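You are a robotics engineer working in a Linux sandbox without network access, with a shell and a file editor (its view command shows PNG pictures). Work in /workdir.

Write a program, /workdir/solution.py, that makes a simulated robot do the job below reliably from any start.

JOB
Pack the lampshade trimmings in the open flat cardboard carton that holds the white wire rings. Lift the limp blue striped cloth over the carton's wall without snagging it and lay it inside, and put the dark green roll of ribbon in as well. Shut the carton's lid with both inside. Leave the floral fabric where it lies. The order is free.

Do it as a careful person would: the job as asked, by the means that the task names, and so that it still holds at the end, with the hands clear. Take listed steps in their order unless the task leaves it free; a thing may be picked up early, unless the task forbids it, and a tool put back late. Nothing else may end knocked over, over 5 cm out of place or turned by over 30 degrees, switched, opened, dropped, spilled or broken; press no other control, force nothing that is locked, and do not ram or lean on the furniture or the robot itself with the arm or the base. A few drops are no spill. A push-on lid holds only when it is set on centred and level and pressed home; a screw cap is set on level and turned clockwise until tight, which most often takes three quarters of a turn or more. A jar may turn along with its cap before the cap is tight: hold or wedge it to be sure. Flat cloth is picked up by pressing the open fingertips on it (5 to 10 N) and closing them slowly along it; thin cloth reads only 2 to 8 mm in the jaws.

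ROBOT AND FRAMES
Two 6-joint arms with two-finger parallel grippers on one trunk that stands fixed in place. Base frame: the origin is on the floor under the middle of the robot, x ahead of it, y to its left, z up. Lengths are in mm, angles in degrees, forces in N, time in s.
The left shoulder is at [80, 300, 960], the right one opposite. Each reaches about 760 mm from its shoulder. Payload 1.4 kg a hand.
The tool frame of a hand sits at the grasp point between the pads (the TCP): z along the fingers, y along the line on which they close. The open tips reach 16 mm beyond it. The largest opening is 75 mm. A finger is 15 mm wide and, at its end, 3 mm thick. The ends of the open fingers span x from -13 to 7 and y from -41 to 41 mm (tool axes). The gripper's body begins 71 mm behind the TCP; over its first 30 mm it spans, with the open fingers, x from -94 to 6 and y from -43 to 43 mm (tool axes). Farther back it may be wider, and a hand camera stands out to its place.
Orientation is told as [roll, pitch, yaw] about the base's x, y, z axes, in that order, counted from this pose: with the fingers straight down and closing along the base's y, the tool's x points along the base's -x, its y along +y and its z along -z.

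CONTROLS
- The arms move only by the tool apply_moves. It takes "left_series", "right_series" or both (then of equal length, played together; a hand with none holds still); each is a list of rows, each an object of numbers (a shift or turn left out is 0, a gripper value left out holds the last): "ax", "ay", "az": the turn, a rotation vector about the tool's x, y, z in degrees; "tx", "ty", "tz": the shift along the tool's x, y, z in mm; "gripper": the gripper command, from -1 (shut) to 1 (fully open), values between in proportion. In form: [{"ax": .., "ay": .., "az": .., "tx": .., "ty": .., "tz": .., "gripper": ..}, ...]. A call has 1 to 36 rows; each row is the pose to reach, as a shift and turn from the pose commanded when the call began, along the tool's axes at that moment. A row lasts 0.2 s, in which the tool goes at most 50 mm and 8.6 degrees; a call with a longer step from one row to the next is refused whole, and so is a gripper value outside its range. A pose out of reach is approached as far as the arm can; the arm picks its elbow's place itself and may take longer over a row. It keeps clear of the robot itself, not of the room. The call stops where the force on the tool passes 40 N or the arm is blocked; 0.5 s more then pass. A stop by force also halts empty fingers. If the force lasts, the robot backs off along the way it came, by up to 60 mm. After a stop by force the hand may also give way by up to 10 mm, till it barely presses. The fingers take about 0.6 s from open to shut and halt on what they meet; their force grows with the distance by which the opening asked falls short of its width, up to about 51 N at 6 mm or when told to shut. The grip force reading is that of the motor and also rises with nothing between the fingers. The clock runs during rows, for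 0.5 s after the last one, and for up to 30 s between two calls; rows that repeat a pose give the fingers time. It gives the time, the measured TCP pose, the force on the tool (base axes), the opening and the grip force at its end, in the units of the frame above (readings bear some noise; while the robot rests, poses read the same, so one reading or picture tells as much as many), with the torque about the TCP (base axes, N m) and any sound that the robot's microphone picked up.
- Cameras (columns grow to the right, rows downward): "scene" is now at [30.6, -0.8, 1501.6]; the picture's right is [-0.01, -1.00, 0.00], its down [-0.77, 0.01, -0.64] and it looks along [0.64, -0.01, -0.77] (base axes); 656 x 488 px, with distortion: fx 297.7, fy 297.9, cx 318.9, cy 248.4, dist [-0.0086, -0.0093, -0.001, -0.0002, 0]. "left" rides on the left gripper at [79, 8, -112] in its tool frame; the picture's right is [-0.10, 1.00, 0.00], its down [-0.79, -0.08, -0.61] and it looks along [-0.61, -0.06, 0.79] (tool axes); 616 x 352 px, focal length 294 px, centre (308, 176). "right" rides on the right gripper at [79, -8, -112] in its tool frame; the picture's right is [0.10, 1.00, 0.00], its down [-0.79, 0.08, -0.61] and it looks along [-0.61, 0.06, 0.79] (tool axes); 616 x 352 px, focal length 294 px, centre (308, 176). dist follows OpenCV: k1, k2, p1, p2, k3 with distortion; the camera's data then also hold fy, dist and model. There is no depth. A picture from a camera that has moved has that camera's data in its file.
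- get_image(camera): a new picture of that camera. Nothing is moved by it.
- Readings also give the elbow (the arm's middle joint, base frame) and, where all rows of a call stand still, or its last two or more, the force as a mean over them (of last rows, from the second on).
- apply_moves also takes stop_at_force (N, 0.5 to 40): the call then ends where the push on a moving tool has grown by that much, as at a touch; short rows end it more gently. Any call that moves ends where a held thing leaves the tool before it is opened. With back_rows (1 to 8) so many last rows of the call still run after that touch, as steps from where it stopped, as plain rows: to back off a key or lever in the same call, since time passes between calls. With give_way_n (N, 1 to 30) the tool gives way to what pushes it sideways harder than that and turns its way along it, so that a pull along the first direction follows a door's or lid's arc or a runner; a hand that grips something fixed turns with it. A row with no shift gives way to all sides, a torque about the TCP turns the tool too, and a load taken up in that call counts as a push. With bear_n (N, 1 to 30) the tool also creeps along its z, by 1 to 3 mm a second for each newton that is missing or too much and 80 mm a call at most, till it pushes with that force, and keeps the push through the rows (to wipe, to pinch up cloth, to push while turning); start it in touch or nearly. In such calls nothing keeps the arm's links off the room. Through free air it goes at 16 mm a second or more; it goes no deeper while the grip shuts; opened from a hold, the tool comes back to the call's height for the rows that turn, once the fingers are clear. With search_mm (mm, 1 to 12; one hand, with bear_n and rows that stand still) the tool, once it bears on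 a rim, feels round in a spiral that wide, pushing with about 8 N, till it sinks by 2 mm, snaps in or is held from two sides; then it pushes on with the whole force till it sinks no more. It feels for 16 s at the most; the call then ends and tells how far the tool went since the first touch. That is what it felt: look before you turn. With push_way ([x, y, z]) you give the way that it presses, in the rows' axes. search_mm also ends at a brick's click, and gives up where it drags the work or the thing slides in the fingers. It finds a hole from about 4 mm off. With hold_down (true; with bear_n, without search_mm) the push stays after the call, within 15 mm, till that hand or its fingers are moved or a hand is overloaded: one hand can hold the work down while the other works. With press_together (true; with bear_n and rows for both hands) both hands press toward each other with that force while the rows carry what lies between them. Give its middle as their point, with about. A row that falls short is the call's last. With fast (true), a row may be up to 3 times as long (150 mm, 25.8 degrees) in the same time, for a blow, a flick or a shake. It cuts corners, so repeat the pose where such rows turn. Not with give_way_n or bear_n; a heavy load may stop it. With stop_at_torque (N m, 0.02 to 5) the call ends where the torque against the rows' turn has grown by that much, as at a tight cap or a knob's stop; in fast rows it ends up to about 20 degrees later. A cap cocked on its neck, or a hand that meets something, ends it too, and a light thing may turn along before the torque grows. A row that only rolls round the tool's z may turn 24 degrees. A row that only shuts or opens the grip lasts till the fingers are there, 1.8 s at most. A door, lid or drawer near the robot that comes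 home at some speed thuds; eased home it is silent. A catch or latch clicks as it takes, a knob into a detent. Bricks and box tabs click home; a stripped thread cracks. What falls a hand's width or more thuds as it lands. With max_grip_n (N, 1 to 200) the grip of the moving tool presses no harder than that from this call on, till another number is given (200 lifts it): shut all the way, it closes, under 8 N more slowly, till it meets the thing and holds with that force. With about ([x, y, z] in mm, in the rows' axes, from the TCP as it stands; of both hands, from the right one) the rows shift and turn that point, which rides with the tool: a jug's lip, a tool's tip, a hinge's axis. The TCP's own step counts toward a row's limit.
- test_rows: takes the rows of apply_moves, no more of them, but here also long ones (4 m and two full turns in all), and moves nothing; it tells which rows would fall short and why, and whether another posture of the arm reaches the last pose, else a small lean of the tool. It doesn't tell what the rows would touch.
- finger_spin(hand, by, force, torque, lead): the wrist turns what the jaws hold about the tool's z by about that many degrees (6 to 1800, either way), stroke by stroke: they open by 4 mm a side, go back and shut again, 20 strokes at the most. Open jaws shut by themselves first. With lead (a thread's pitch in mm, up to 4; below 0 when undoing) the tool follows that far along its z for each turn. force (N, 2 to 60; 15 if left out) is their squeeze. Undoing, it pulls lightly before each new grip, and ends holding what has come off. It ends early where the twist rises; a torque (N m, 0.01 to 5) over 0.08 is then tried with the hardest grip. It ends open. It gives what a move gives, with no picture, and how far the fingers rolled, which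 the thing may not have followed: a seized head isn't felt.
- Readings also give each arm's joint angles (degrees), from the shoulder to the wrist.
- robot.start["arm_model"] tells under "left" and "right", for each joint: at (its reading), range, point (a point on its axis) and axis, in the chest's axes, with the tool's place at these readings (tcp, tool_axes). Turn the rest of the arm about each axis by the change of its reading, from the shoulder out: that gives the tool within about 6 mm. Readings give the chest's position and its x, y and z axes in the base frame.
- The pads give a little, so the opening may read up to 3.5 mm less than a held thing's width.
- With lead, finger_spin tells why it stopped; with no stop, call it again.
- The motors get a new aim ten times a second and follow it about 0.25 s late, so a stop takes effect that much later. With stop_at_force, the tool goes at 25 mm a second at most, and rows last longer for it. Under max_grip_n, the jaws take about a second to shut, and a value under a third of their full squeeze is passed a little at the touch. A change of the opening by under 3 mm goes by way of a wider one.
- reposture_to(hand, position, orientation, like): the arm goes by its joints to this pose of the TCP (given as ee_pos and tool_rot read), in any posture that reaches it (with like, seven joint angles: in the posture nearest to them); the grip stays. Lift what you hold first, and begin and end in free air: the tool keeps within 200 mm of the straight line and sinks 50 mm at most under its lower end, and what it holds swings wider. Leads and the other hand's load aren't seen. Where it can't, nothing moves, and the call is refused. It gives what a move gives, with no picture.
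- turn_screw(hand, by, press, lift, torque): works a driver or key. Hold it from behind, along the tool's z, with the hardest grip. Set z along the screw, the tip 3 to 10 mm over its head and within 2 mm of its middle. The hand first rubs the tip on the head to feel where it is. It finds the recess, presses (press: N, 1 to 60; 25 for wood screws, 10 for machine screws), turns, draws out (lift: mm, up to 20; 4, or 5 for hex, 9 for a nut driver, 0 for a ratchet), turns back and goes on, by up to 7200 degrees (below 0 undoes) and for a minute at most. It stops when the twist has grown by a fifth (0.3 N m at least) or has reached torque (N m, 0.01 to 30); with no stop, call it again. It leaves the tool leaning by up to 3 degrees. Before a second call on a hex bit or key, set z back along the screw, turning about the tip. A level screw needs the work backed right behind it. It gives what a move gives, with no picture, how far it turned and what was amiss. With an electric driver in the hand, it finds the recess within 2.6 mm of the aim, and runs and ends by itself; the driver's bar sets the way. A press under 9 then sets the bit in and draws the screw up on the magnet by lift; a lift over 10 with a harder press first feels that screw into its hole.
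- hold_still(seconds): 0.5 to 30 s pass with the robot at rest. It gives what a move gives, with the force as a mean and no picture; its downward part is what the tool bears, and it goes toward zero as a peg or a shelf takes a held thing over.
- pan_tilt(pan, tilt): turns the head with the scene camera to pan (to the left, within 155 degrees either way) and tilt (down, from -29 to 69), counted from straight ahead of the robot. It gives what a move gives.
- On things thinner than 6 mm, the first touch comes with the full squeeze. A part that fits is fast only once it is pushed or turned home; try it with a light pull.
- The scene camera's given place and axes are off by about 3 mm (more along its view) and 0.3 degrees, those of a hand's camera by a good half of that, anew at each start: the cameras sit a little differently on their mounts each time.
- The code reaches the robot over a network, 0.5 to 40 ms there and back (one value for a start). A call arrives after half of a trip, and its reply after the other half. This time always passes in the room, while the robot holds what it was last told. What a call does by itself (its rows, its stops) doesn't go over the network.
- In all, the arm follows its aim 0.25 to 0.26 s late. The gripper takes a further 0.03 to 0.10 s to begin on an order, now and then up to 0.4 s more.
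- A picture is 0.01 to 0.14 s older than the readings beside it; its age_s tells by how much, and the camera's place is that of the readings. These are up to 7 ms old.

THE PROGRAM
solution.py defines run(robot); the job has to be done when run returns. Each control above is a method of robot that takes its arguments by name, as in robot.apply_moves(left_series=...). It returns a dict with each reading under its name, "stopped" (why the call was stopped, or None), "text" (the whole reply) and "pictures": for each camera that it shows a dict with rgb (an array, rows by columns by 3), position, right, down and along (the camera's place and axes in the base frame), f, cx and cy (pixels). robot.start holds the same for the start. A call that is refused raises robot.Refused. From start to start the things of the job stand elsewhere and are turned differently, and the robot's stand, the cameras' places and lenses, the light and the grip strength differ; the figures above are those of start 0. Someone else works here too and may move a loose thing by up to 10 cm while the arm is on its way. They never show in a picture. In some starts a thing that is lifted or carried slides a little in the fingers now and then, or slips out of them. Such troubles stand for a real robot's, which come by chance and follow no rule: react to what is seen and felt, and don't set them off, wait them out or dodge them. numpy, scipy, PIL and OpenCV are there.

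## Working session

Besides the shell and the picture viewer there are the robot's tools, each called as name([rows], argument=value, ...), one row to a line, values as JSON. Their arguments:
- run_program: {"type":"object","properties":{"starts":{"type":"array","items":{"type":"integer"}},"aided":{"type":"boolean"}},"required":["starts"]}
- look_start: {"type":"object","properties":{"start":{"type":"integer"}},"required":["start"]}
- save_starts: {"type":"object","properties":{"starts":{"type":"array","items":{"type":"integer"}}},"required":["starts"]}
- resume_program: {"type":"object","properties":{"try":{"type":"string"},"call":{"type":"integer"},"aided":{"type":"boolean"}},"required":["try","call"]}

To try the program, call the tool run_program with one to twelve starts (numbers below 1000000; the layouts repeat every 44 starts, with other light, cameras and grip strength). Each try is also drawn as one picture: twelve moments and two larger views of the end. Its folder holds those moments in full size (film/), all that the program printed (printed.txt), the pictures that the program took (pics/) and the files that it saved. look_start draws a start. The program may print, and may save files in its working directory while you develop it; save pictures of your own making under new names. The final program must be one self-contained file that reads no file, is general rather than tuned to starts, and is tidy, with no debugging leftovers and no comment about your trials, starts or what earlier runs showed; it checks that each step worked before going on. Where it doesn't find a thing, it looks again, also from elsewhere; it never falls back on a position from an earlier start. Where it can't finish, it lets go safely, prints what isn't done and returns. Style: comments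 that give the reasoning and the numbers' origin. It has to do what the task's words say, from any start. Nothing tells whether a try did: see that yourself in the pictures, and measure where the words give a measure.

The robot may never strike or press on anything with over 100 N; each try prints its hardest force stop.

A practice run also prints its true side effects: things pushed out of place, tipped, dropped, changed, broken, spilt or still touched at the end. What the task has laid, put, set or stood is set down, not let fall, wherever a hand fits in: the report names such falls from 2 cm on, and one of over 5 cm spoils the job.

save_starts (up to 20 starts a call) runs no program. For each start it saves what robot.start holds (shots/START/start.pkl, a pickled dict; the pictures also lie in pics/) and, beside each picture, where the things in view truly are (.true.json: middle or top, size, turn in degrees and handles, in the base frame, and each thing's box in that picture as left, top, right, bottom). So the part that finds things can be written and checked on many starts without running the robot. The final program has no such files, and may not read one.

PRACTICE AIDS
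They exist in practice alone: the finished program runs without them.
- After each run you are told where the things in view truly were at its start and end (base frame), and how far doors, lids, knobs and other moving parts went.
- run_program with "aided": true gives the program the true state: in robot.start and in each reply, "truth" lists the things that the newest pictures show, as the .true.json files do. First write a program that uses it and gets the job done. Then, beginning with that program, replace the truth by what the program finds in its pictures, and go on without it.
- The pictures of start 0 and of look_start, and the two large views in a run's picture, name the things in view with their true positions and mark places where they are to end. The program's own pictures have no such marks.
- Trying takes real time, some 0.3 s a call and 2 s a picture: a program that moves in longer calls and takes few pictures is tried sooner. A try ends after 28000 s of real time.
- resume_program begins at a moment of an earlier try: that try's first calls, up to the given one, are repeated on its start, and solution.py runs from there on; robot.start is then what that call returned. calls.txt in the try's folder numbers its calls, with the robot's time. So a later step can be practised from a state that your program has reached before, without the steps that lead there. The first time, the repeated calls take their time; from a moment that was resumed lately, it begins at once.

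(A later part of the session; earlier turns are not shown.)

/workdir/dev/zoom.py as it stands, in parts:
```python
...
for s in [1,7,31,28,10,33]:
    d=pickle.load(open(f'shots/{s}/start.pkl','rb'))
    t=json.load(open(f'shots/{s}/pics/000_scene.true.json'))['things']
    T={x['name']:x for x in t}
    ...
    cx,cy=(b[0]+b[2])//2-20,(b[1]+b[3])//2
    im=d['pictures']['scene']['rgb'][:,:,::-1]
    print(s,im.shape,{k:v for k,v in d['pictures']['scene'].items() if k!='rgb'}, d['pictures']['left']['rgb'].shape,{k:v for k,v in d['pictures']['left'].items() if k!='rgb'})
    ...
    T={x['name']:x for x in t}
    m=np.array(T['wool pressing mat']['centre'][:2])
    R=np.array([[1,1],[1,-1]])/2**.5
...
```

View /workdir/dev/z.jpg

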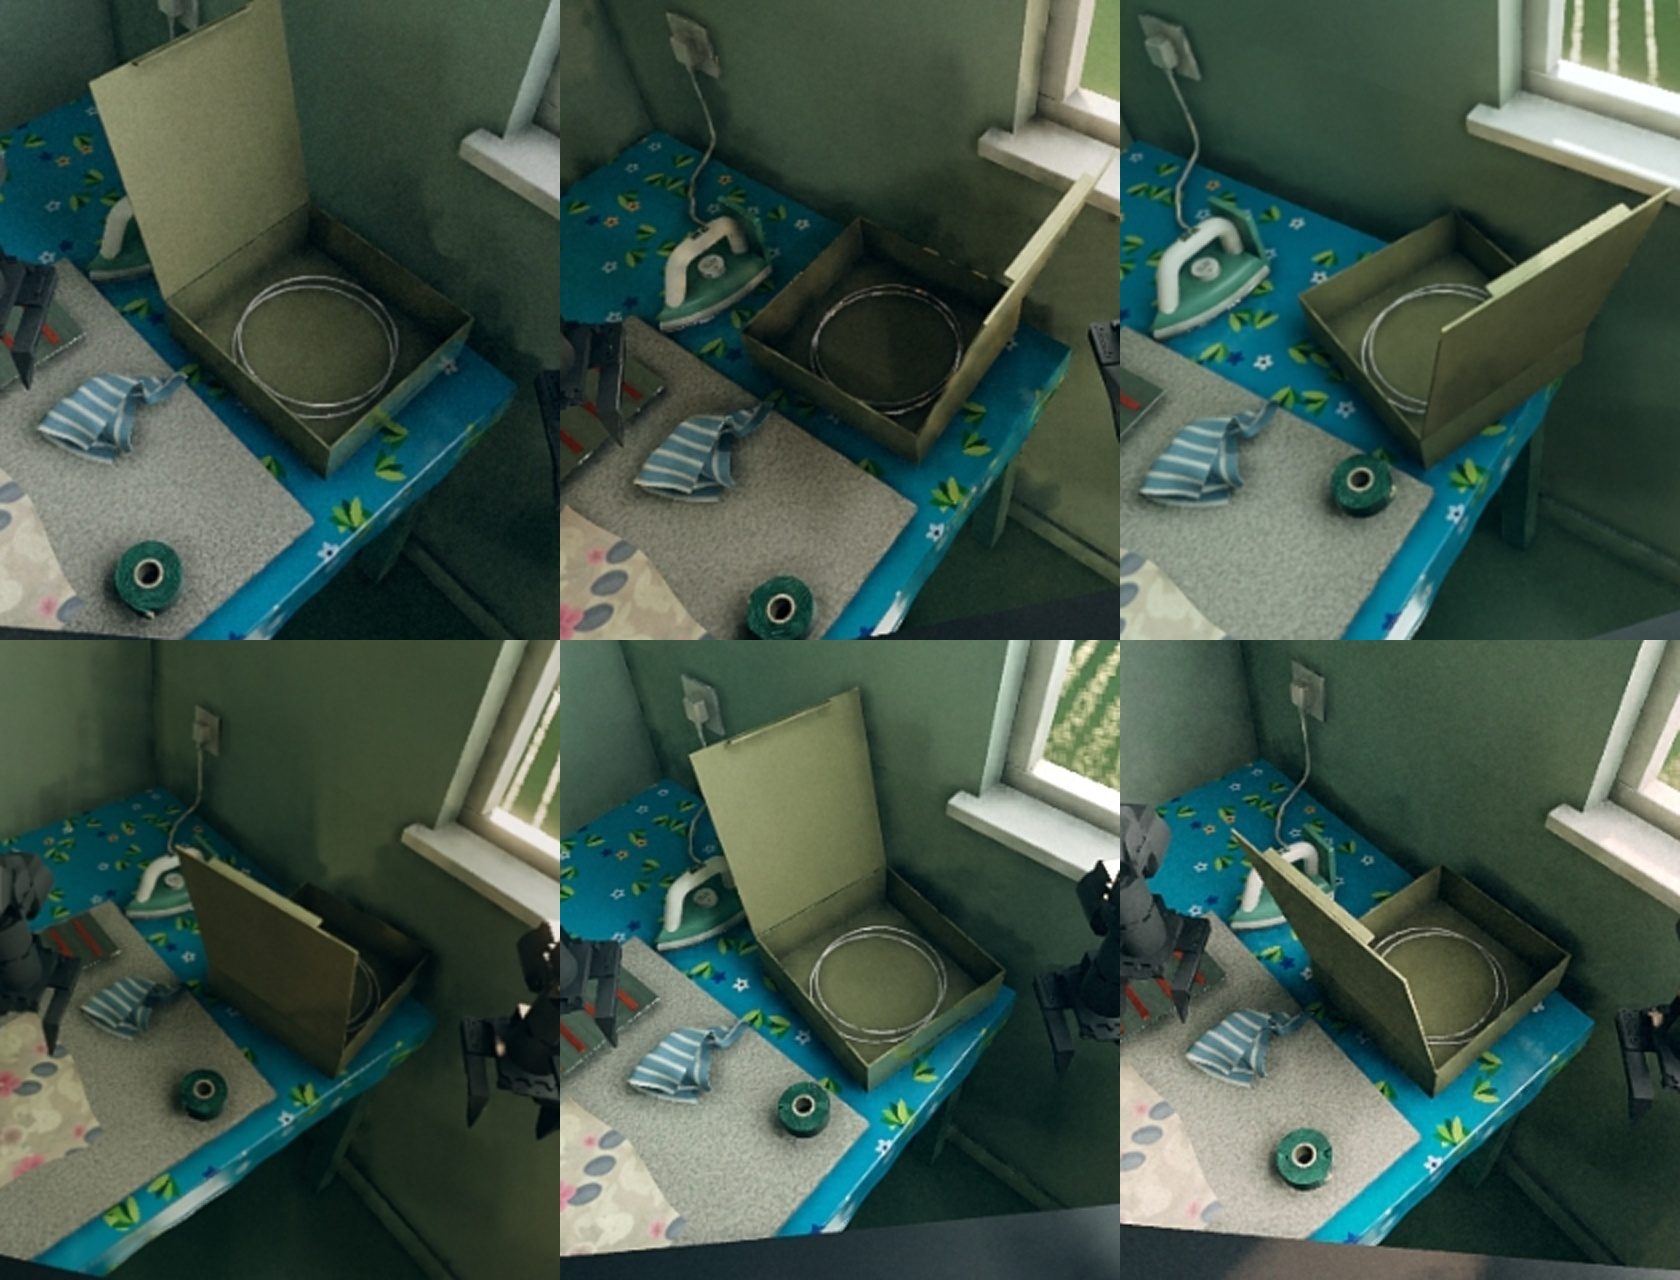

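```bash
cd /workdir; cat > dev/base.py <<'E'
import numpy as np, cv2
from scipy.spatial.transform import Rotation as Rot

DOWN = np.diag([-1.0, 1.0, -1.0])
Z = np.array([0.0, 0.0, 1.0])

def unit(v):
    v = np.asarray(v, float)
    return v / np.linalg.norm(v, axis=-1, keepdims=True)

def tool_axes(rpy):
    return Rot.from_euler('xyz', rpy, degrees=True).as_matrix() @ DOWN

def project(pic, pts):
    d = np.asarray(pts, float) - pic['position']
    depth = np.maximum(d @ pic['along'], 1.0)
    x, y = d @ pic['right'] / depth, d @ pic['down'] / depth
    k1, k2, p1, p2, k3 = pic.get('dist', np.zeros(5))
    r2 = np.minimum(x * x + y * y, 3.0)
    g = 1 + r2 * (k1 + r2 * (k2 + r2 * k3))
    u = x * g + 2 * p1 * x * y + p2 * (r2 + 2 * x * x)
    v = y * g + p1 * (r2 + 2 * y * y) + 2 * p2 * x * y
    return np.stack([pic['cx'] + pic['f'] * u, pic['cy'] + pic.get('fy', pic['f']) * v], -1)

def rays(pic, px):
    K = np.array([[pic['f'], 0, pic['cx']], [0, pic.get('fy', pic['f']), pic['cy']], [0, 0, 1]])
    px = np.asarray(px, float)
    n = cv2.undistortPoints(px.reshape(-1, 1, 2), K, np.asarray(pic.get('dist', np.zeros(5)), float)).reshape(px.shape)
    return unit(n[..., :1] * pic['right'] + n[..., 1:] * pic['down'] + pic['along'])

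def on_level(pic, px, z):
    d = rays(pic, px)
    return pic['position'] + d * (z - pic['position'][2]) / d[..., 2:]
E
cat > dev/room.py <<'E'
import pickle,json,sys
sys.path.insert(0,'dev')
from base import *
def load(s):
    d=pickle.load(open(f'shots/{s}/start.pkl','rb'))
    t=json.load(open(f'shots/{s}/pics/000_scene.true.json'))['things']
    return d,{x['name']:x for x in t}
if __name__=='__main__':
  R=np.array([[1,1],[1,-1]])/2**.5
  rows=[]
  for s in [6,20]:
    d,T=load(s); m=np.array(T['wool pressing mat']['centre'][:2]); p=d['pictures']['scene']
    ims=[]
    for z in [0,760,900]:
        v,u=np.meshgrid(np.arange(-100,1000,2.),np.arange(600,-700,-2.))
        P=np.dstack([np.dstack([u,v])@R+m,np.full(u.shape,z)])
        q=project(p,P).astype(np.float32)
        im=cv2.remap(p['rgb'][:,:,::-1],q[...,0],q[...,1],cv2.INTER_CUBIC)
        im=(255*(im/255.)**.7).astype(np.uint8)
        for k in range(-700,1000,100):
            cv2.putText(im,str(k),((k+100)//2,12),0,.35,(0,0,255));cv2.putText(im,str(k),(0,(600-k)//2),0,.35,(0,0,255))
            for j in range(-700,1000,100): cv2.circle(im,((k+100)//2,(600-j)//2),1,(0,0,255),-1)
        ims.append(im)
    rows.append(np.hstack(ims))
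  cv2.imwrite('dev/z.jpg',np.vstack(rows))
E
python3 dev/room.py
```

```text
(no output)
```

View /workdir/dev/z.jpg

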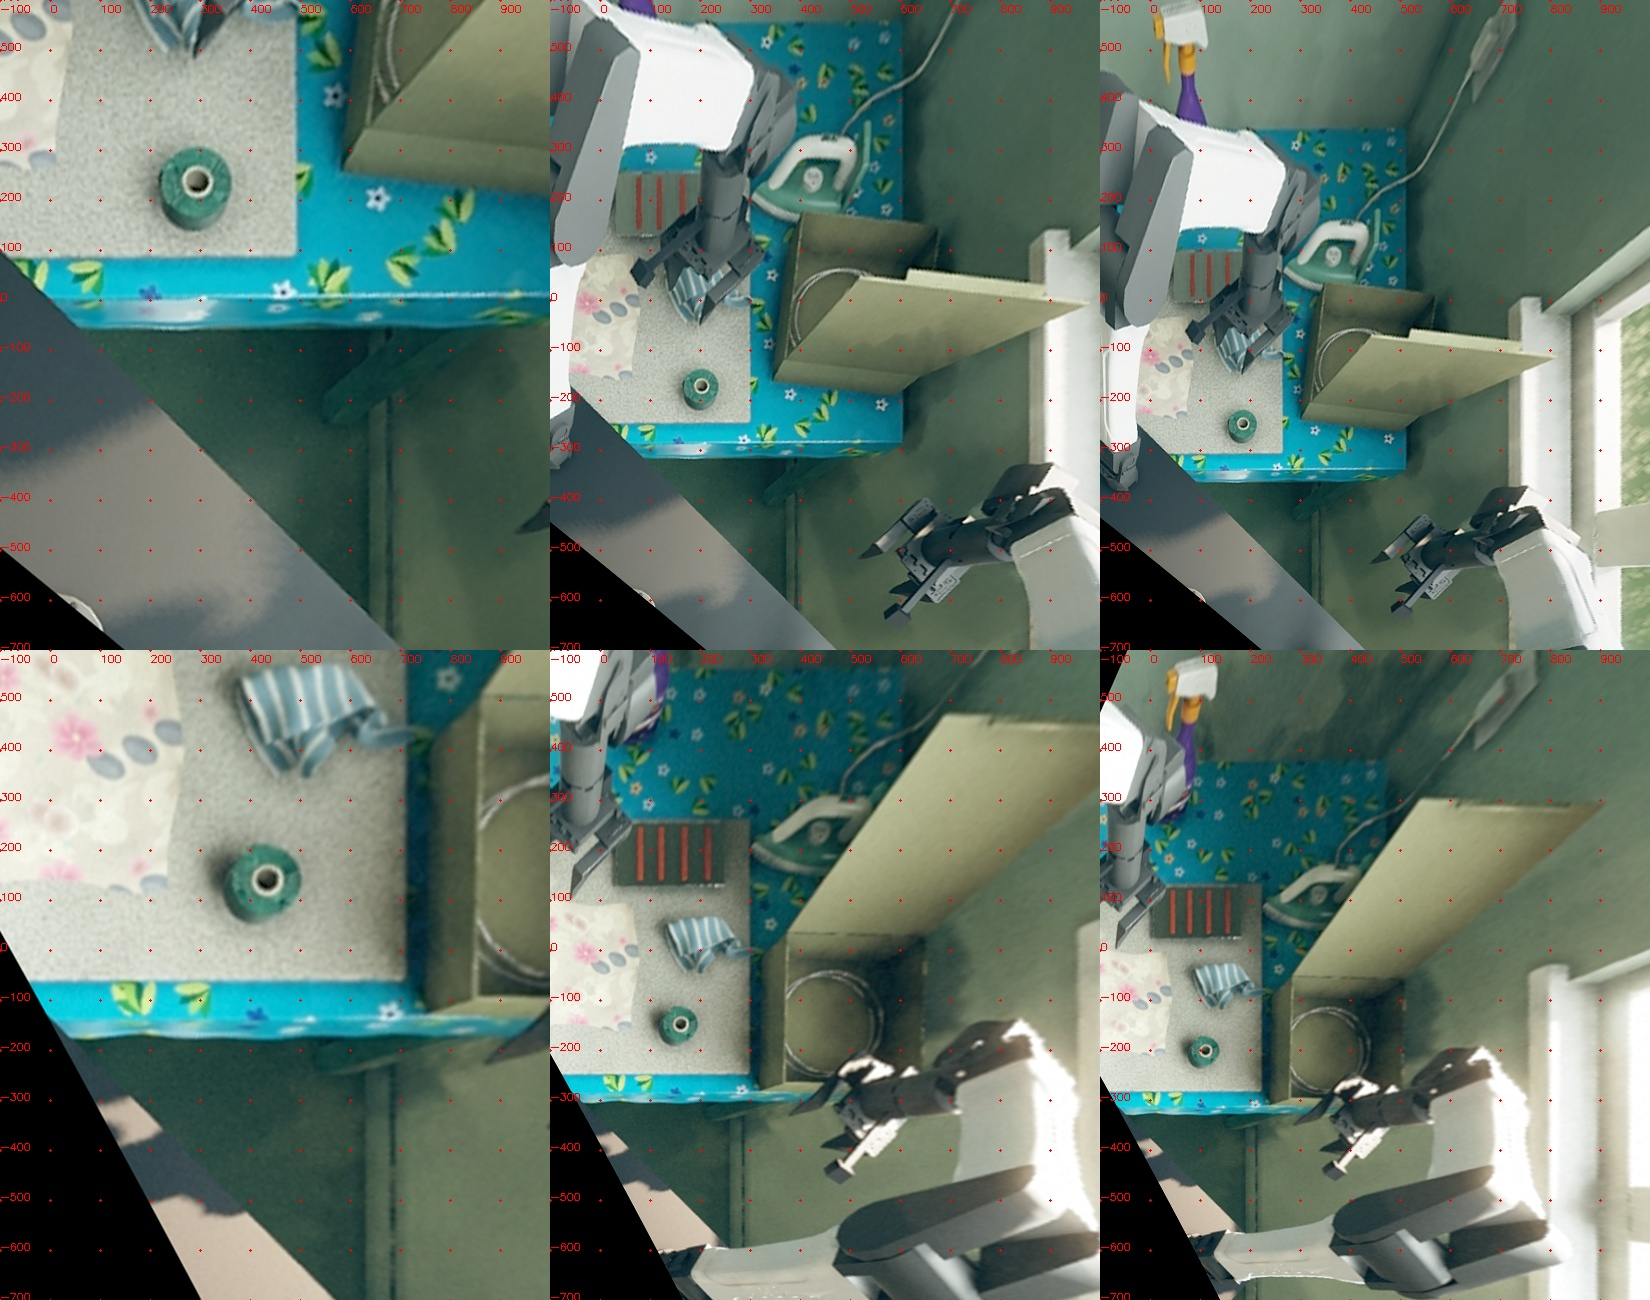

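```bash
cd /workdir; cat > dev/kin.py <<'E'

UPPER, FORE, FORE_SKEW, WRIST, TOOL_X, TOOL_Z = 264.0, 252.3, np.radians(13.77), 74.0, 44.0, 166.3
SIDE = {'left': 1.0, 'right': -1.0}

def solve_arm(hand, p, R):
    """Vectorised IK. returns q (..,6) deg, pts (shoulder, elbow, j4, wrist), stretch"""
    p = np.asarray(p, float); s = SIDE[hand]
    x, y, z = R[..., 0], R[..., 1], R[..., 2]
    foot = np.array([60.0, 300.0 * s, 960.0])
    w = p - TOOL_X * x - TOOL_Z * z
    az = np.arctan2(w[..., 1] - foot[1], w[..., 0] - foot[0])
    e = np.stack([np.cos(az), np.sin(az), 0 * az], -1)
    n = np.stack([-np.sin(az), np.cos(az), 0 * az], -1)
    zn = (z * n).sum(-1)
    u = unit(z - zn[..., None] * n)
    j4 = w - WRIST * u
    sh = foot + 20 * e
    a, b = ((j4 - sh) * e).sum(-1), (j4 - sh)[..., 2]
    d = np.hypot(a, b)
    bend = np.arccos(np.clip((d * d - UPPER**2 - FORE**2) / (2 * UPPER * FORE), -1, 1))
    q2 = np.arctan2(a, b) - np.arctan2(FORE * np.sin(bend), UPPER + FORE * np.cos(bend))
    q3 = bend + FORE_SKEW
    q4 = np.arctan2((u * e).sum(-1), u[..., 2]) % (2 * np.pi) - q2 - q3
    q5 = np.pi / 2 + s * np.arcsin(zn)
    x0 = np.cross(n, u)
    q6 = -s * np.arctan2((np.cross(x0, x) * z).sum(-1), (x0 * x).sum(-1))
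    elbow = sh + UPPER * (np.sin(q2)[..., None] * e + np.cos(q2)[..., None] * Z)
    return np.degrees(np.stack([-s * az, q2, q3, q4, q5, q6], -1)), (sh, elbow, j4, w), d

def aim(azim, tilt, roll=0.0):
    """fingers lean by tilt from straight down toward azim, rolled about own axis"""
    return (Rot.from_euler('z', azim, degrees=True) * Rot.from_euler('y', -tilt, degrees=True) * Rot.from_euler('z', roll, degrees=True)).as_matrix() @ DOWN

class Arm:
    def __init__(self, robot, hand):
        self.robot, self.hand = robot, hand
        self.take(robot.start)
        self.cp, self.cR = self.p.copy(), self.R.copy()
    def take(self, r):
        h = self.hand
        self.r = r
        self.p = np.array(r[h + '_ee_pos'], float); self.R = tool_axes(r[h + '_tool_rot'])
        self.f = np.array(r[h + '_force'], float); self.width = r[h + '_width']
    def go(self, poses, step=40, turn=7, grip=None, hold=0, **kw):
        seq = []; p0, R0 = self.cp, self.cR
        for p, R in poses:
            p = np.array(p, float)
            rv = Rot.from_matrix(R0.T @ R).as_rotvec()
            n = max(1, int(np.ceil(max(np.linalg.norm(p - p0) / step, np.degrees(np.linalg.norm(rv)) / turn))))
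            seq += [(p0 + (p - p0) * k / n, R0 @ Rot.from_rotvec(rv * k / n).as_matrix()) for k in range(1, n + 1)]
            p0, R0 = p, R
        seq += [seq[-1]] * hold
        while seq:
            part, seq = seq[:36], seq[36:]
            rows = []
            for p, R in part:
                t = self.cR.T @ (p - self.cp); a = Rot.from_matrix(self.cR.T @ R).as_rotvec(degrees=True)
                row = dict(zip(('tx', 'ty', 'tz', 'ax', 'ay', 'az'), map(float, [*t, *a])))
                if grip is not None: row['gripper'] = grip
                rows.append(row)
            r = self.robot.apply_moves(**{self.hand + '_series': rows}, **kw)
            self.take(r)
            self.cp, self.cR = part[-1]
            print(f"t={r['clock']:.1f}", self.hand, 'cmd', self.cp.round(1), 'err', (self.p - self.cp).round(1), 'rot', Rot.from_matrix(self.R @ self.cR.T).as_rotvec(degrees=True).round(1), 'F', self.f, 'w', self.width, r[self.hand+'_grasp_force'], 'q', np.round(r[self.hand+'_joint angles']), r['stopped'], list(r['pictures']))
            if r['stopped']:
                print(r['text'])
                self.cp, self.cR = self.p.copy(), self.R.copy()
                break
        return r
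E
cat > dev/t.py <<'E'
import sys; sys.path.insert(0,'dev')
from room import *
exec(open('dev/kin.py').read())
for s in [0,13,39]:
    d,T=load(s)
    for h in SIDE:
        print(solve_arm(h,d[h+'_ee_pos'],tool_axes(d[h+'_tool_rot']))[0].round(1),d[h+'_joint angles'])
E
python3 dev/t.py
cat > dev/e1.py <<'E'

def run(robot):
    print(robot.start.keys()); print(robot.start['truth'])
    tr = robot.start['truth']
    T = {x['name']: x for x in (tr['things'] if isinstance(tr, dict) and 'things' in tr else tr)}
    L = Arm(robot, 'left')
    roll = np.array(T['ribbon roll']['centre'])
    r = L.go([(L.cp, L.cR)])
    print(r['text']); print(r.keys())
    L.go([(L.cp + [0, 0, 60], L.cR)])
    az = np.degrees(np.arctan2(roll[1] - 300, roll[0] - 60))
    R = aim(az, 0)
    L.go([(roll + [0, 0, 120], R)])
    robot.get_image(camera='left'); robot.get_image(camera='scene')
    L.go([(roll + [0, 0, 55], R)])
    robot.get_image(camera='left'); r = robot.get_image(camera='scene')
    print(r['text']); print(r.keys())
    L.go([(roll + [0, 0, 150], R), ([430, 60, 960], aim(-35, 45))])
    robot.get_image(camera='left'); robot.get_image(camera='scene')
    L.go([([500, 0, 900], aim(-35, 35, 30))], grip=-1)
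    robot.get_image(camera='left'); robot.get_image(camera='scene')
    Rr = Arm(robot, 'right')
    Rr.go([([330, -260, 940], aim(40, 40))])
    robot.get_image(camera='right'); robot.get_image(camera='scene')
    print(robot.test_rows(left_series=[dict(tz=300)])['text'])
    print(robot.pan_tilt(pan=0, tilt=55)['text'])
E
cat dev/base.py dev/kin.py dev/e1.py > solution.py
```

```text
[ 0.2 26.9 93.3 59.9 90.3 -0.3] [0.3, 26.9, 0.0, 93.3, 59.9, 90.3, -0.2]
[ 10.9  23.2 129.9  27.4  90.3  10.9] [11.0, 23.2, 0.0, 129.9, 27.5, 90.3, 10.9]
[-0.1 26.6 93.2 59.8 90.  -0.2] [-0.1, 26.7, 0.0, 93.1, 59.9, 90.0, -0.2]
[-16.6  26.1  94.1  60.   90.4 -17.1] [-16.6, 26.0, 0.0, 94.2, 59.9, 90.4, -17.1]
[ 0.3 26.5 92.8 60.2 90.4 -0.4] [0.3, 26.5, 0.0, 92.8, 60.2, 90.4, -0.3]
[11.6 26.2 93.7 59.6 89.6 11.5] [11.7, 26.2, 0.0, 93.7, 59.6, 89.6, 11.6]
```

run_program(starts=[1], aided=true)

```text
start 1: the program ran to its end; ended at 12 s after 19 calls; force stops 0; side effects: none; picture: runs/004_start1/film.png
truly, at the start (base frame, mm): ribbon roll middle [233.0, 122.0, 786.0], turned -103.0 degrees; ring carton middle [544.0, -36.0, 798.0], turned -43.0 degrees; striped rag middle [413.0, 204.0, 788.0], its own corners [[357.0, 187.0, 773.0], [363.0, 160.0, 798.0], [472.0, 116.0, 782.0], [369.0, 216.0, 782.0]], 27% lying open; ring carton lid middle [661.0, 91.0, 972.0], turned to 105.1 degrees (shut 0.0, open 120.0); iron rest middle [495.0, 368.0, 779.0], turned 135.0 degrees; wool pressing mat middle [276.0, 347.0, 766.0], turned -45.0 degrees; floral fabric piece middle [180.0, 387.0, 773.0], its own corners [[-43.0, 411.0, 772.0], [207.0, 186.0, 772.0], [381.0, 357.0, 780.0], [133.0, 581.0, 772.0]], 100% lying open; iron dial middle [699.0, 192.0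, 807.0], turned to 0.0 degrees (shut 0.0, open 240.0); craft iron middle [688.0, 204.0, 817.0], turned 132.0 degrees; wire ring middle [538.0, -34.0, 765.0], turned 137.0 degrees; wire ring middle [552.0, -40.0, 768.0], turned 179.0 degrees; small spray bottle middle [629.0, 601.0, 872.0], turned -25.0 degrees
truly, at the end (base frame, mm): ribbon roll middle [233.0, 122.0, 786.0], turned -103.0 degrees; ring carton middle [544.0, -36.0, 798.0], turned -43.0 degrees; striped rag middle [413.0, 204.0, 788.0], its own corners [[357.0, 187.0, 773.0], [363.0, 160.0, 798.0], [472.0, 116.0, 782.0], [369.0, 216.0, 782.0]], 27% lying open; ring carton lid middle [661.0, 91.0, 972.0], turned to 105.1 degrees (shut 0.0, open 120.0); wire ring middle [538.0, -34.0, 765.0], turned 137.0 degrees; wire ring middle [552.0, -40.0, 768.0], turned 179.0 degrees; craft iron middle [688.0, 204.0, 817.0], turned 132.0 degrees; iron rest middle [495.0, 368.0, 779.0], turned 135.0 degrees; wool pressing mat middle [276.0, 347.0, 766.0], turned -45.0 degrees
truly, parts that move: ring carton lid turns from 0 (shut) to 120 (open) degrees: 105.1 at the start, 105.1 to 105.1 on the way, 105.1 at the end; iron dial turns from 0 (shut) to 240 (open) degrees: 0 at the start, 0 to 0 on the way, 0 at the end
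_elbow: [116.9, -300.0, 1220.9]
left joints allow a turn about the tool's z of: [120.0, -120.0]
chest position: [-0.1, 0.1, 960.0]
chest axes: [[1.0, 0.0, 0.0], [0.0, 1.0, 0.0], [0.0, 0.0, 1.0]]
head pan, tilt: [3.8, 53.4]
dict_keys(['stopped', 'text', 'clock', 'left_ee_pos', 'left_tool_rot', 'left_force', 'left_mean force', 'left_ft_torque', 'left_width', 'left_grasp_force', 'left_joint angles', 'left_elbow', 'right_ee_pos', 'right_tool_rot', 'right_force', 'right_mean force', 'right_ft_torque', 'right_width', 'right_grasp_force', 'right_joint angles', 'right_elbow', "left joints allow a turn about the tool's z of", 'chest position', 'chest axes', 'head pan, tilt', 'truth', 'pictures'])
t=1.6 left cmd [396.2 303.  945. ] err [-2.2  0.1 -5.7] rot [-0.  1. -0.] F [-1.4  0.1 -4.4] w 75.0 0.1 q [-0. 25.  0. 83. 73. 90. -0.] None []
t=3.6 left cmd [233. 122. 906.] err [ 2.4 -0.5  1.5] rot [-0.4  0.1  0. ] F [-0.9  0.7  1. ] w 75.0 0.1 q [ 45.   7.   0. 114.  59.  90.  -0.] None []
t=4.5 left cmd [233. 122. 841.] err [ 2.6 -2.5  4.1] rot [-0.6 -0.1  0. ] F [ 0.9 -1.   1.7] w 75.0 0.0 q [ 46.  13.   0. 122.  44.  90.  -0.] None []
taken
dict_keys(['stopped', 'text', 'taken', 'truth', 'pictures'])
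t=7.2 left cmd [430.  60. 960.] err [-0.1 -2.2  5.6] rot [-0.1 -0.6  0.1] F [ 1.4 -1.1  2.2] w 75.0 0.2 q [ 33.   8.   0. 109.  18.  89.  -2.] None []
t=8.7 left cmd [500.   0. 900.] err [-1.1 -1.3  3.1] rot [ 0.1 -0.5 -0.2] F [-3.6  2.2  0.8] w 0.0 40.5 q [32. 37.  0. 78. 29. 88. 27.] None []
t=10.9 right cmd [ 330. -260.  940.] err [0.5 0.2 0.6] rot [-0.3  0.3 -0.6] F [ 2.9  0.5 -0.3] w 75.0 0.0 q [ -2. -20.   0. 135.  33.  65. -34.] None []
left hand would fall short: row 1 (row 1: the arm is stretched; short by 108.0 mm and 0.0 degrees; no clear posture reaches the last pose from here)
clock: 11.9
left_ee_pos: [499.1, -1.2, 903.2]
left_tool_rot: [-19.2, -30.3, -0.1]
left_force: [-4.3, 2.3, -0.5]
left_ft_torque: [0.03, -0.01, -0.01]
left_width: 0.0
left_grasp_force: 40.4
left_joint angles: [31.8, 36.8, 0.0, 78.5, 29.4, 88.4, 27.0]
left_elbow: [210.9, 206.0, 1170.9]
right_ee_pos: [330.5, -259.8, 940.5]
right_tool_rot: [0.0, -39.6, 39.5]
right_force: [2.0, 0.7, 1.1]
right_ft_torque: [-0.02, 0.06, -0.06]
right_width: 75.0
right_grasp_force: 0.0
right_joint angles: [-1.5, -20.4, 0.0, 135.2, 33.3, 65.3, -33.8]
right_elbow: [-12.0, -298.0, 1206.9]
chest position: [-0.1, 0.1, 960.0]
chest axes: [[1.0, 0.0, 0.0], [0.0, 1.0, 0.0], [0.0, 0.0, 1.0]]
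head pan, tilt: [0.1, 54.9]
```

```bash
cd /workdir; ls -R runs/004_start1; cat runs/004_start1/calls.txt | cut -c1-200; head -c 900 runs/004_start1/printed.txt
cat > dev/tile.py <<'E'
import sys,cv2,numpy as np
n=int(sys.argv[1]); fs=sys.argv[2:]
ims=[cv2.imread(f) for f in fs]
h=max(i.shape[0] for i in ims); w=max(i.shape[1] for i in ims)
out=np.zeros((h*((len(ims)+n-1)//n),w*n,3),np.uint8)
for k,(i,f) in enumerate(zip(ims,fs)):
    cv2.putText(i,f.split('/')[-1],(5,15),0,.5,(0,0,255))
    out[k//n*h:k//n*h+i.shape[0],k%n*w:k%n*w+i.shape[1]]=i
cv2.imwrite('dev/z.jpg',out)
E
python3 dev/tile.py 3 $(ls runs/004_start1/pics/*.png | tail -10 | head -9)
```

```text
runs/004_start1:
calls.txt
film
film.png
pics
printed.txt
solution.py

runs/004_start1/film:
00_0s.png
01_4s.png
02_4s.png
03_5s.png
04_5s.png
05_7s.png
06_7s.png
07_9s.png
08_9s.png
09_11s.png
10_11s.png
11_12s.png

runs/004_start1/pics:
000_left.json
000_left.png
000_right.json
000_right.png
000_scene.json
000_scene.png
004_left.json
004_left.png
005_scene.json
005_scene.png
007_left.json
007_left.png
008_scene.json
008_scene.png
010_left.json
010_left.png
011_scene.json
011_scene.png
013_left.json
013_left.png
014_scene.json
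014_scene.png
016_right.json
016_right.png
017_scene.json
017_scene.png
1 0.7 s apply_moves
2 1.6 s apply_moves
3 3.6 s apply_moves
4 3.6 s get_image
5 3.6 s get_image
6 4.5 s apply_moves
7 4.5 s get_image
8 4.5 s get_image
9 7.2 s apply_moves
10 7.2 s get_image
11 7.2 s get_image
12 8.7 s apply_moves
13 8.7 s get_image
14 8.7 s get_image
15 10.9 s apply_moves
16 10.9 s get_image
17 10.9 s get_image
18 10.9 s test_rows
19 11.9 s pan_tilt
dict_keys(['stopped', 'text', 'clock', 'left_ee_pos', 'left_tool_rot', 'left_force', 'left_ft_torque', 'left_width', 'left_grasp_force', 'left_joint angles', 'left_elbow', 'right_ee_pos', 'right_tool_rot', 'right_force', 'right_ft_torque', 'right_width', 'right_grasp_force', 'right_joint angles', 'right_elbow', 'chest position', 'chest axes', 'head pan, tilt', 'truth', 'pictures', 'arm_model'])
[{'name': 'ribbon roll', 'centre': [233.0, 122.0, 786.0], 'size': [63.0, 66.0, 29.0], 'yaw': -103.0, 'tilt': 0, 'foot_top_z': [772.0, 801.0]}, {'name': 'ring carton', 'centre': [544.0, -36.0, 798.0], 'size': [250.0, 270.0, 77.0], 'yaw': -43.0, 'tilt': 0, 'foot_top_z': [760.0, 837.0]}, {'name': 'striped rag', 'centre': [413.0, 204.0, 788.0], 'corners': [[469.0, 195.0, 778.0], [390.0, 279.0, 786.0], [363.0, 160.0, 798.0], [472.0, 116.0, 782.0]], 'top_z': 821.0, 'own_corners': [[357.0, 187.0, 773.0],
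```

View /workdir/dev/z.jpg

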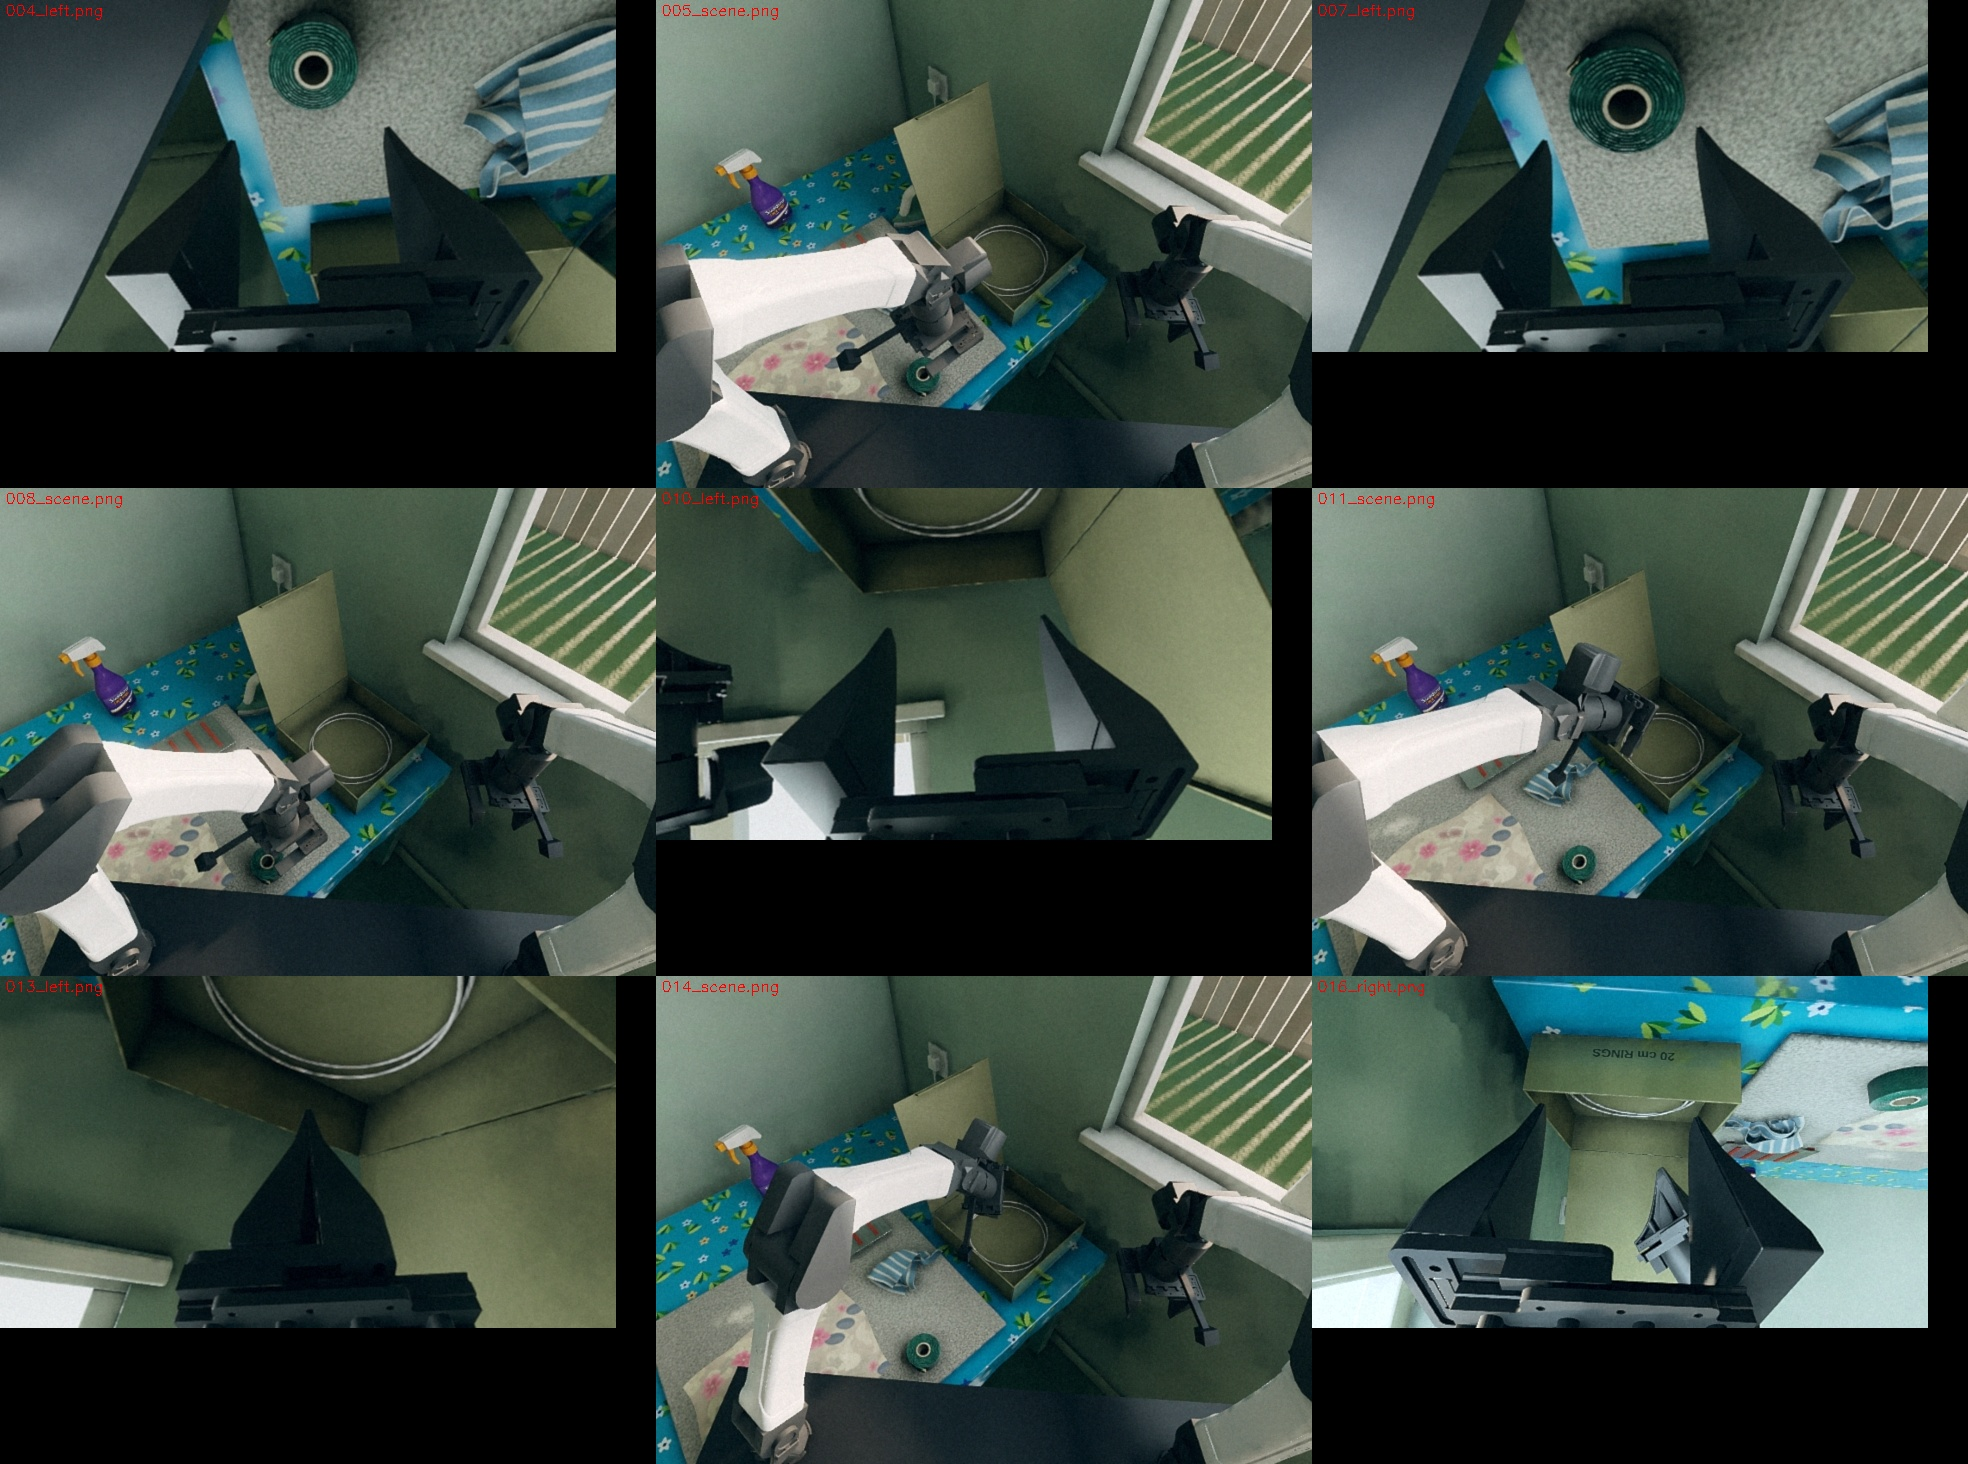

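```bash
cd /workdir; cat >> dev/room.py <<'E'
def loadpic(f):
    p=json.load(open(f.replace('.png','.json')))
    p={k:(np.array(v) if isinstance(v,list) else v) for k,v in p.items()}
    p['rgb']=cv2.imread(f)[:,:,::-1].copy()
    return p
def boxlines(c,yaw,ang=105.):
    R=Rot.from_euler('z',yaw,degrees=True).as_matrix()
    P=lambda x,y,z:R@[x,y,0]+[c[0],c[1],z]
    cs=[(-125,-135),(125,-135),(125,135),(-125,135)]
    L=[]
    for i in range(4):
        L+=[(P(*cs[i],837),P(*cs[i-1],837)),(P(*cs[i],760),P(*cs[i-1],760)),(P(*cs[i],760),P(*cs[i],837))]
    a=np.radians(ang); ty,tz=135-272*np.cos(a),837+272*np.sin(a)
    L+=[(P(-125,135,837),P(-125,ty,tz)),(P(125,135,837),P(125,ty,tz)),(P(-125,ty,tz),P(125,ty,tz))]
    return L
def draw(im,p,pts,col=(0,0,255),k=1):
    pts=np.array(pts); pts=pts[(pts-p['position'])@p['along']>20]
    for q in project(p,pts):
        if abs(q).max()<5000: cv2.circle(im,tuple(((q+.5)*k-.5).round().astype(int)),1,col,-1)
E
cat > dev/t.py <<'E'
import sys; sys.path.insert(0,'dev')
from room import *
ims=[]
for n in ['004_left','007_left','010_left','013_left','016_right','000_left']:
    p=loadpic(f'runs/004_start1/pics/{n}.png'); im=p['rgb'][:,:,::-1].copy()
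    a=np.linspace(0,6.28,30)
    draw(im,p,np.c_[233+31*np.cos(a),122+31*np.sin(a),0*a+801])
    for A,B in boxlines([544,-36],-43): draw(im,p,np.linspace(A,B,20))
    ims.append(im)
cv2.imwrite('dev/z.jpg',np.vstack([np.hstack(ims[:3]),np.hstack(ims[3:])]))
E
python3 dev/t.py
cat > dev/e2.py <<'E'

def run(robot):
    TT = lambda r: {x['name']: x for x in r['truth']}
    T = TT(robot.start)
    L = Arm(robot, 'left'); Rr = Arm(robot, 'right')
    def look(*cams):
        for c in cams:
            t = TT(robot.get_image(camera=c))
        print('   ', {k: t[k].get('now', t[k]['centre']) for k in t if k in ('ribbon roll', 'ring carton', 'ring carton lid')}, t.get('striped rag'))
    Rr.go([([300, -240, 900], aim(60, 35))])
    rag = np.array(T['striped rag']['centre'])
    R = aim(-15, 0)
    L.go([(rag + [0, 0, 100], R)])
    look('left')
    L.go([(rag + [0, 0, 30], R)])
    for dz in (15, 5, 0, -5, -10):
        L.go([(rag + [0, 0, dz], R)], hold=2)
    look('left')
    for g in (0.5, 0, -.5, -1):
        L.go([(L.cp, R)], grip=g, hold=1)
    L.go([(rag + [0, 0, 60], R)], step=15)
    look('left','right')
    L.go([(rag + [0, 0, 230], R)], step=20)
    look('left', 'right', 'scene')
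    R = aim(-35, 25, 0)
    L.go([([400, 80, 1020], aim(-35, 10)), ([540, -36, 1010], R)], step=25)
    look('left', 'right', 'scene')
    L.go([([540, -36, 900], aim(-35, 25, 60)), ([540, -36, 800], aim(-35, 25, 60))], step=20)
    look('left', 'right', 'scene')
    L.go([(L.cp, L.cR)], grip=0.5, hold=3)
    L.go([([520, -20, 950], L.cR), ([400, 150, 1000], aim(-20, 50))])
    look('scene')
    lid = T['ring carton lid']; piv = np.array(lid['pivot']); c = np.array(T['ring carton']['centre']); c[2] = piv[2]
    fwd = unit(c - piv); ax = np.cross(Z, fwd)
    if ax @ (piv - [60, 300, 0]) < 0: ax = -ax
    P = lambda a, r, s: piv + r * (np.cos(np.radians(a)) * fwd + np.sin(np.radians(a)) * Z) + s * ax
    R = aim(-60, 70)
    L.go([(P(125, 190, -180), R)], grip=-1)
    L.go([(P(125, 190, -95), R)])
    look('scene')
    for a in (115, 105, 95, 85, 75, 65, 55, 45, 55, 65):
        L.go([(P(a, 190, -95), R)], step=12)
        look('scene')
    R = aim(-40, 40)
    for a in (50, 35, 25, 15, 10, 8, 6, 4, 2, 10, 30):
        L.go([(P(a, 200, -40), R)], step=12)
        print(L.r['text'][:100].split('clock')[0], [k for k in L.r if 'sound' in k or 'heard' in k])
        look('right')
E
cat dev/base.py dev/kin.py dev/e2.py > solution.py
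```

```text
(no output)
```

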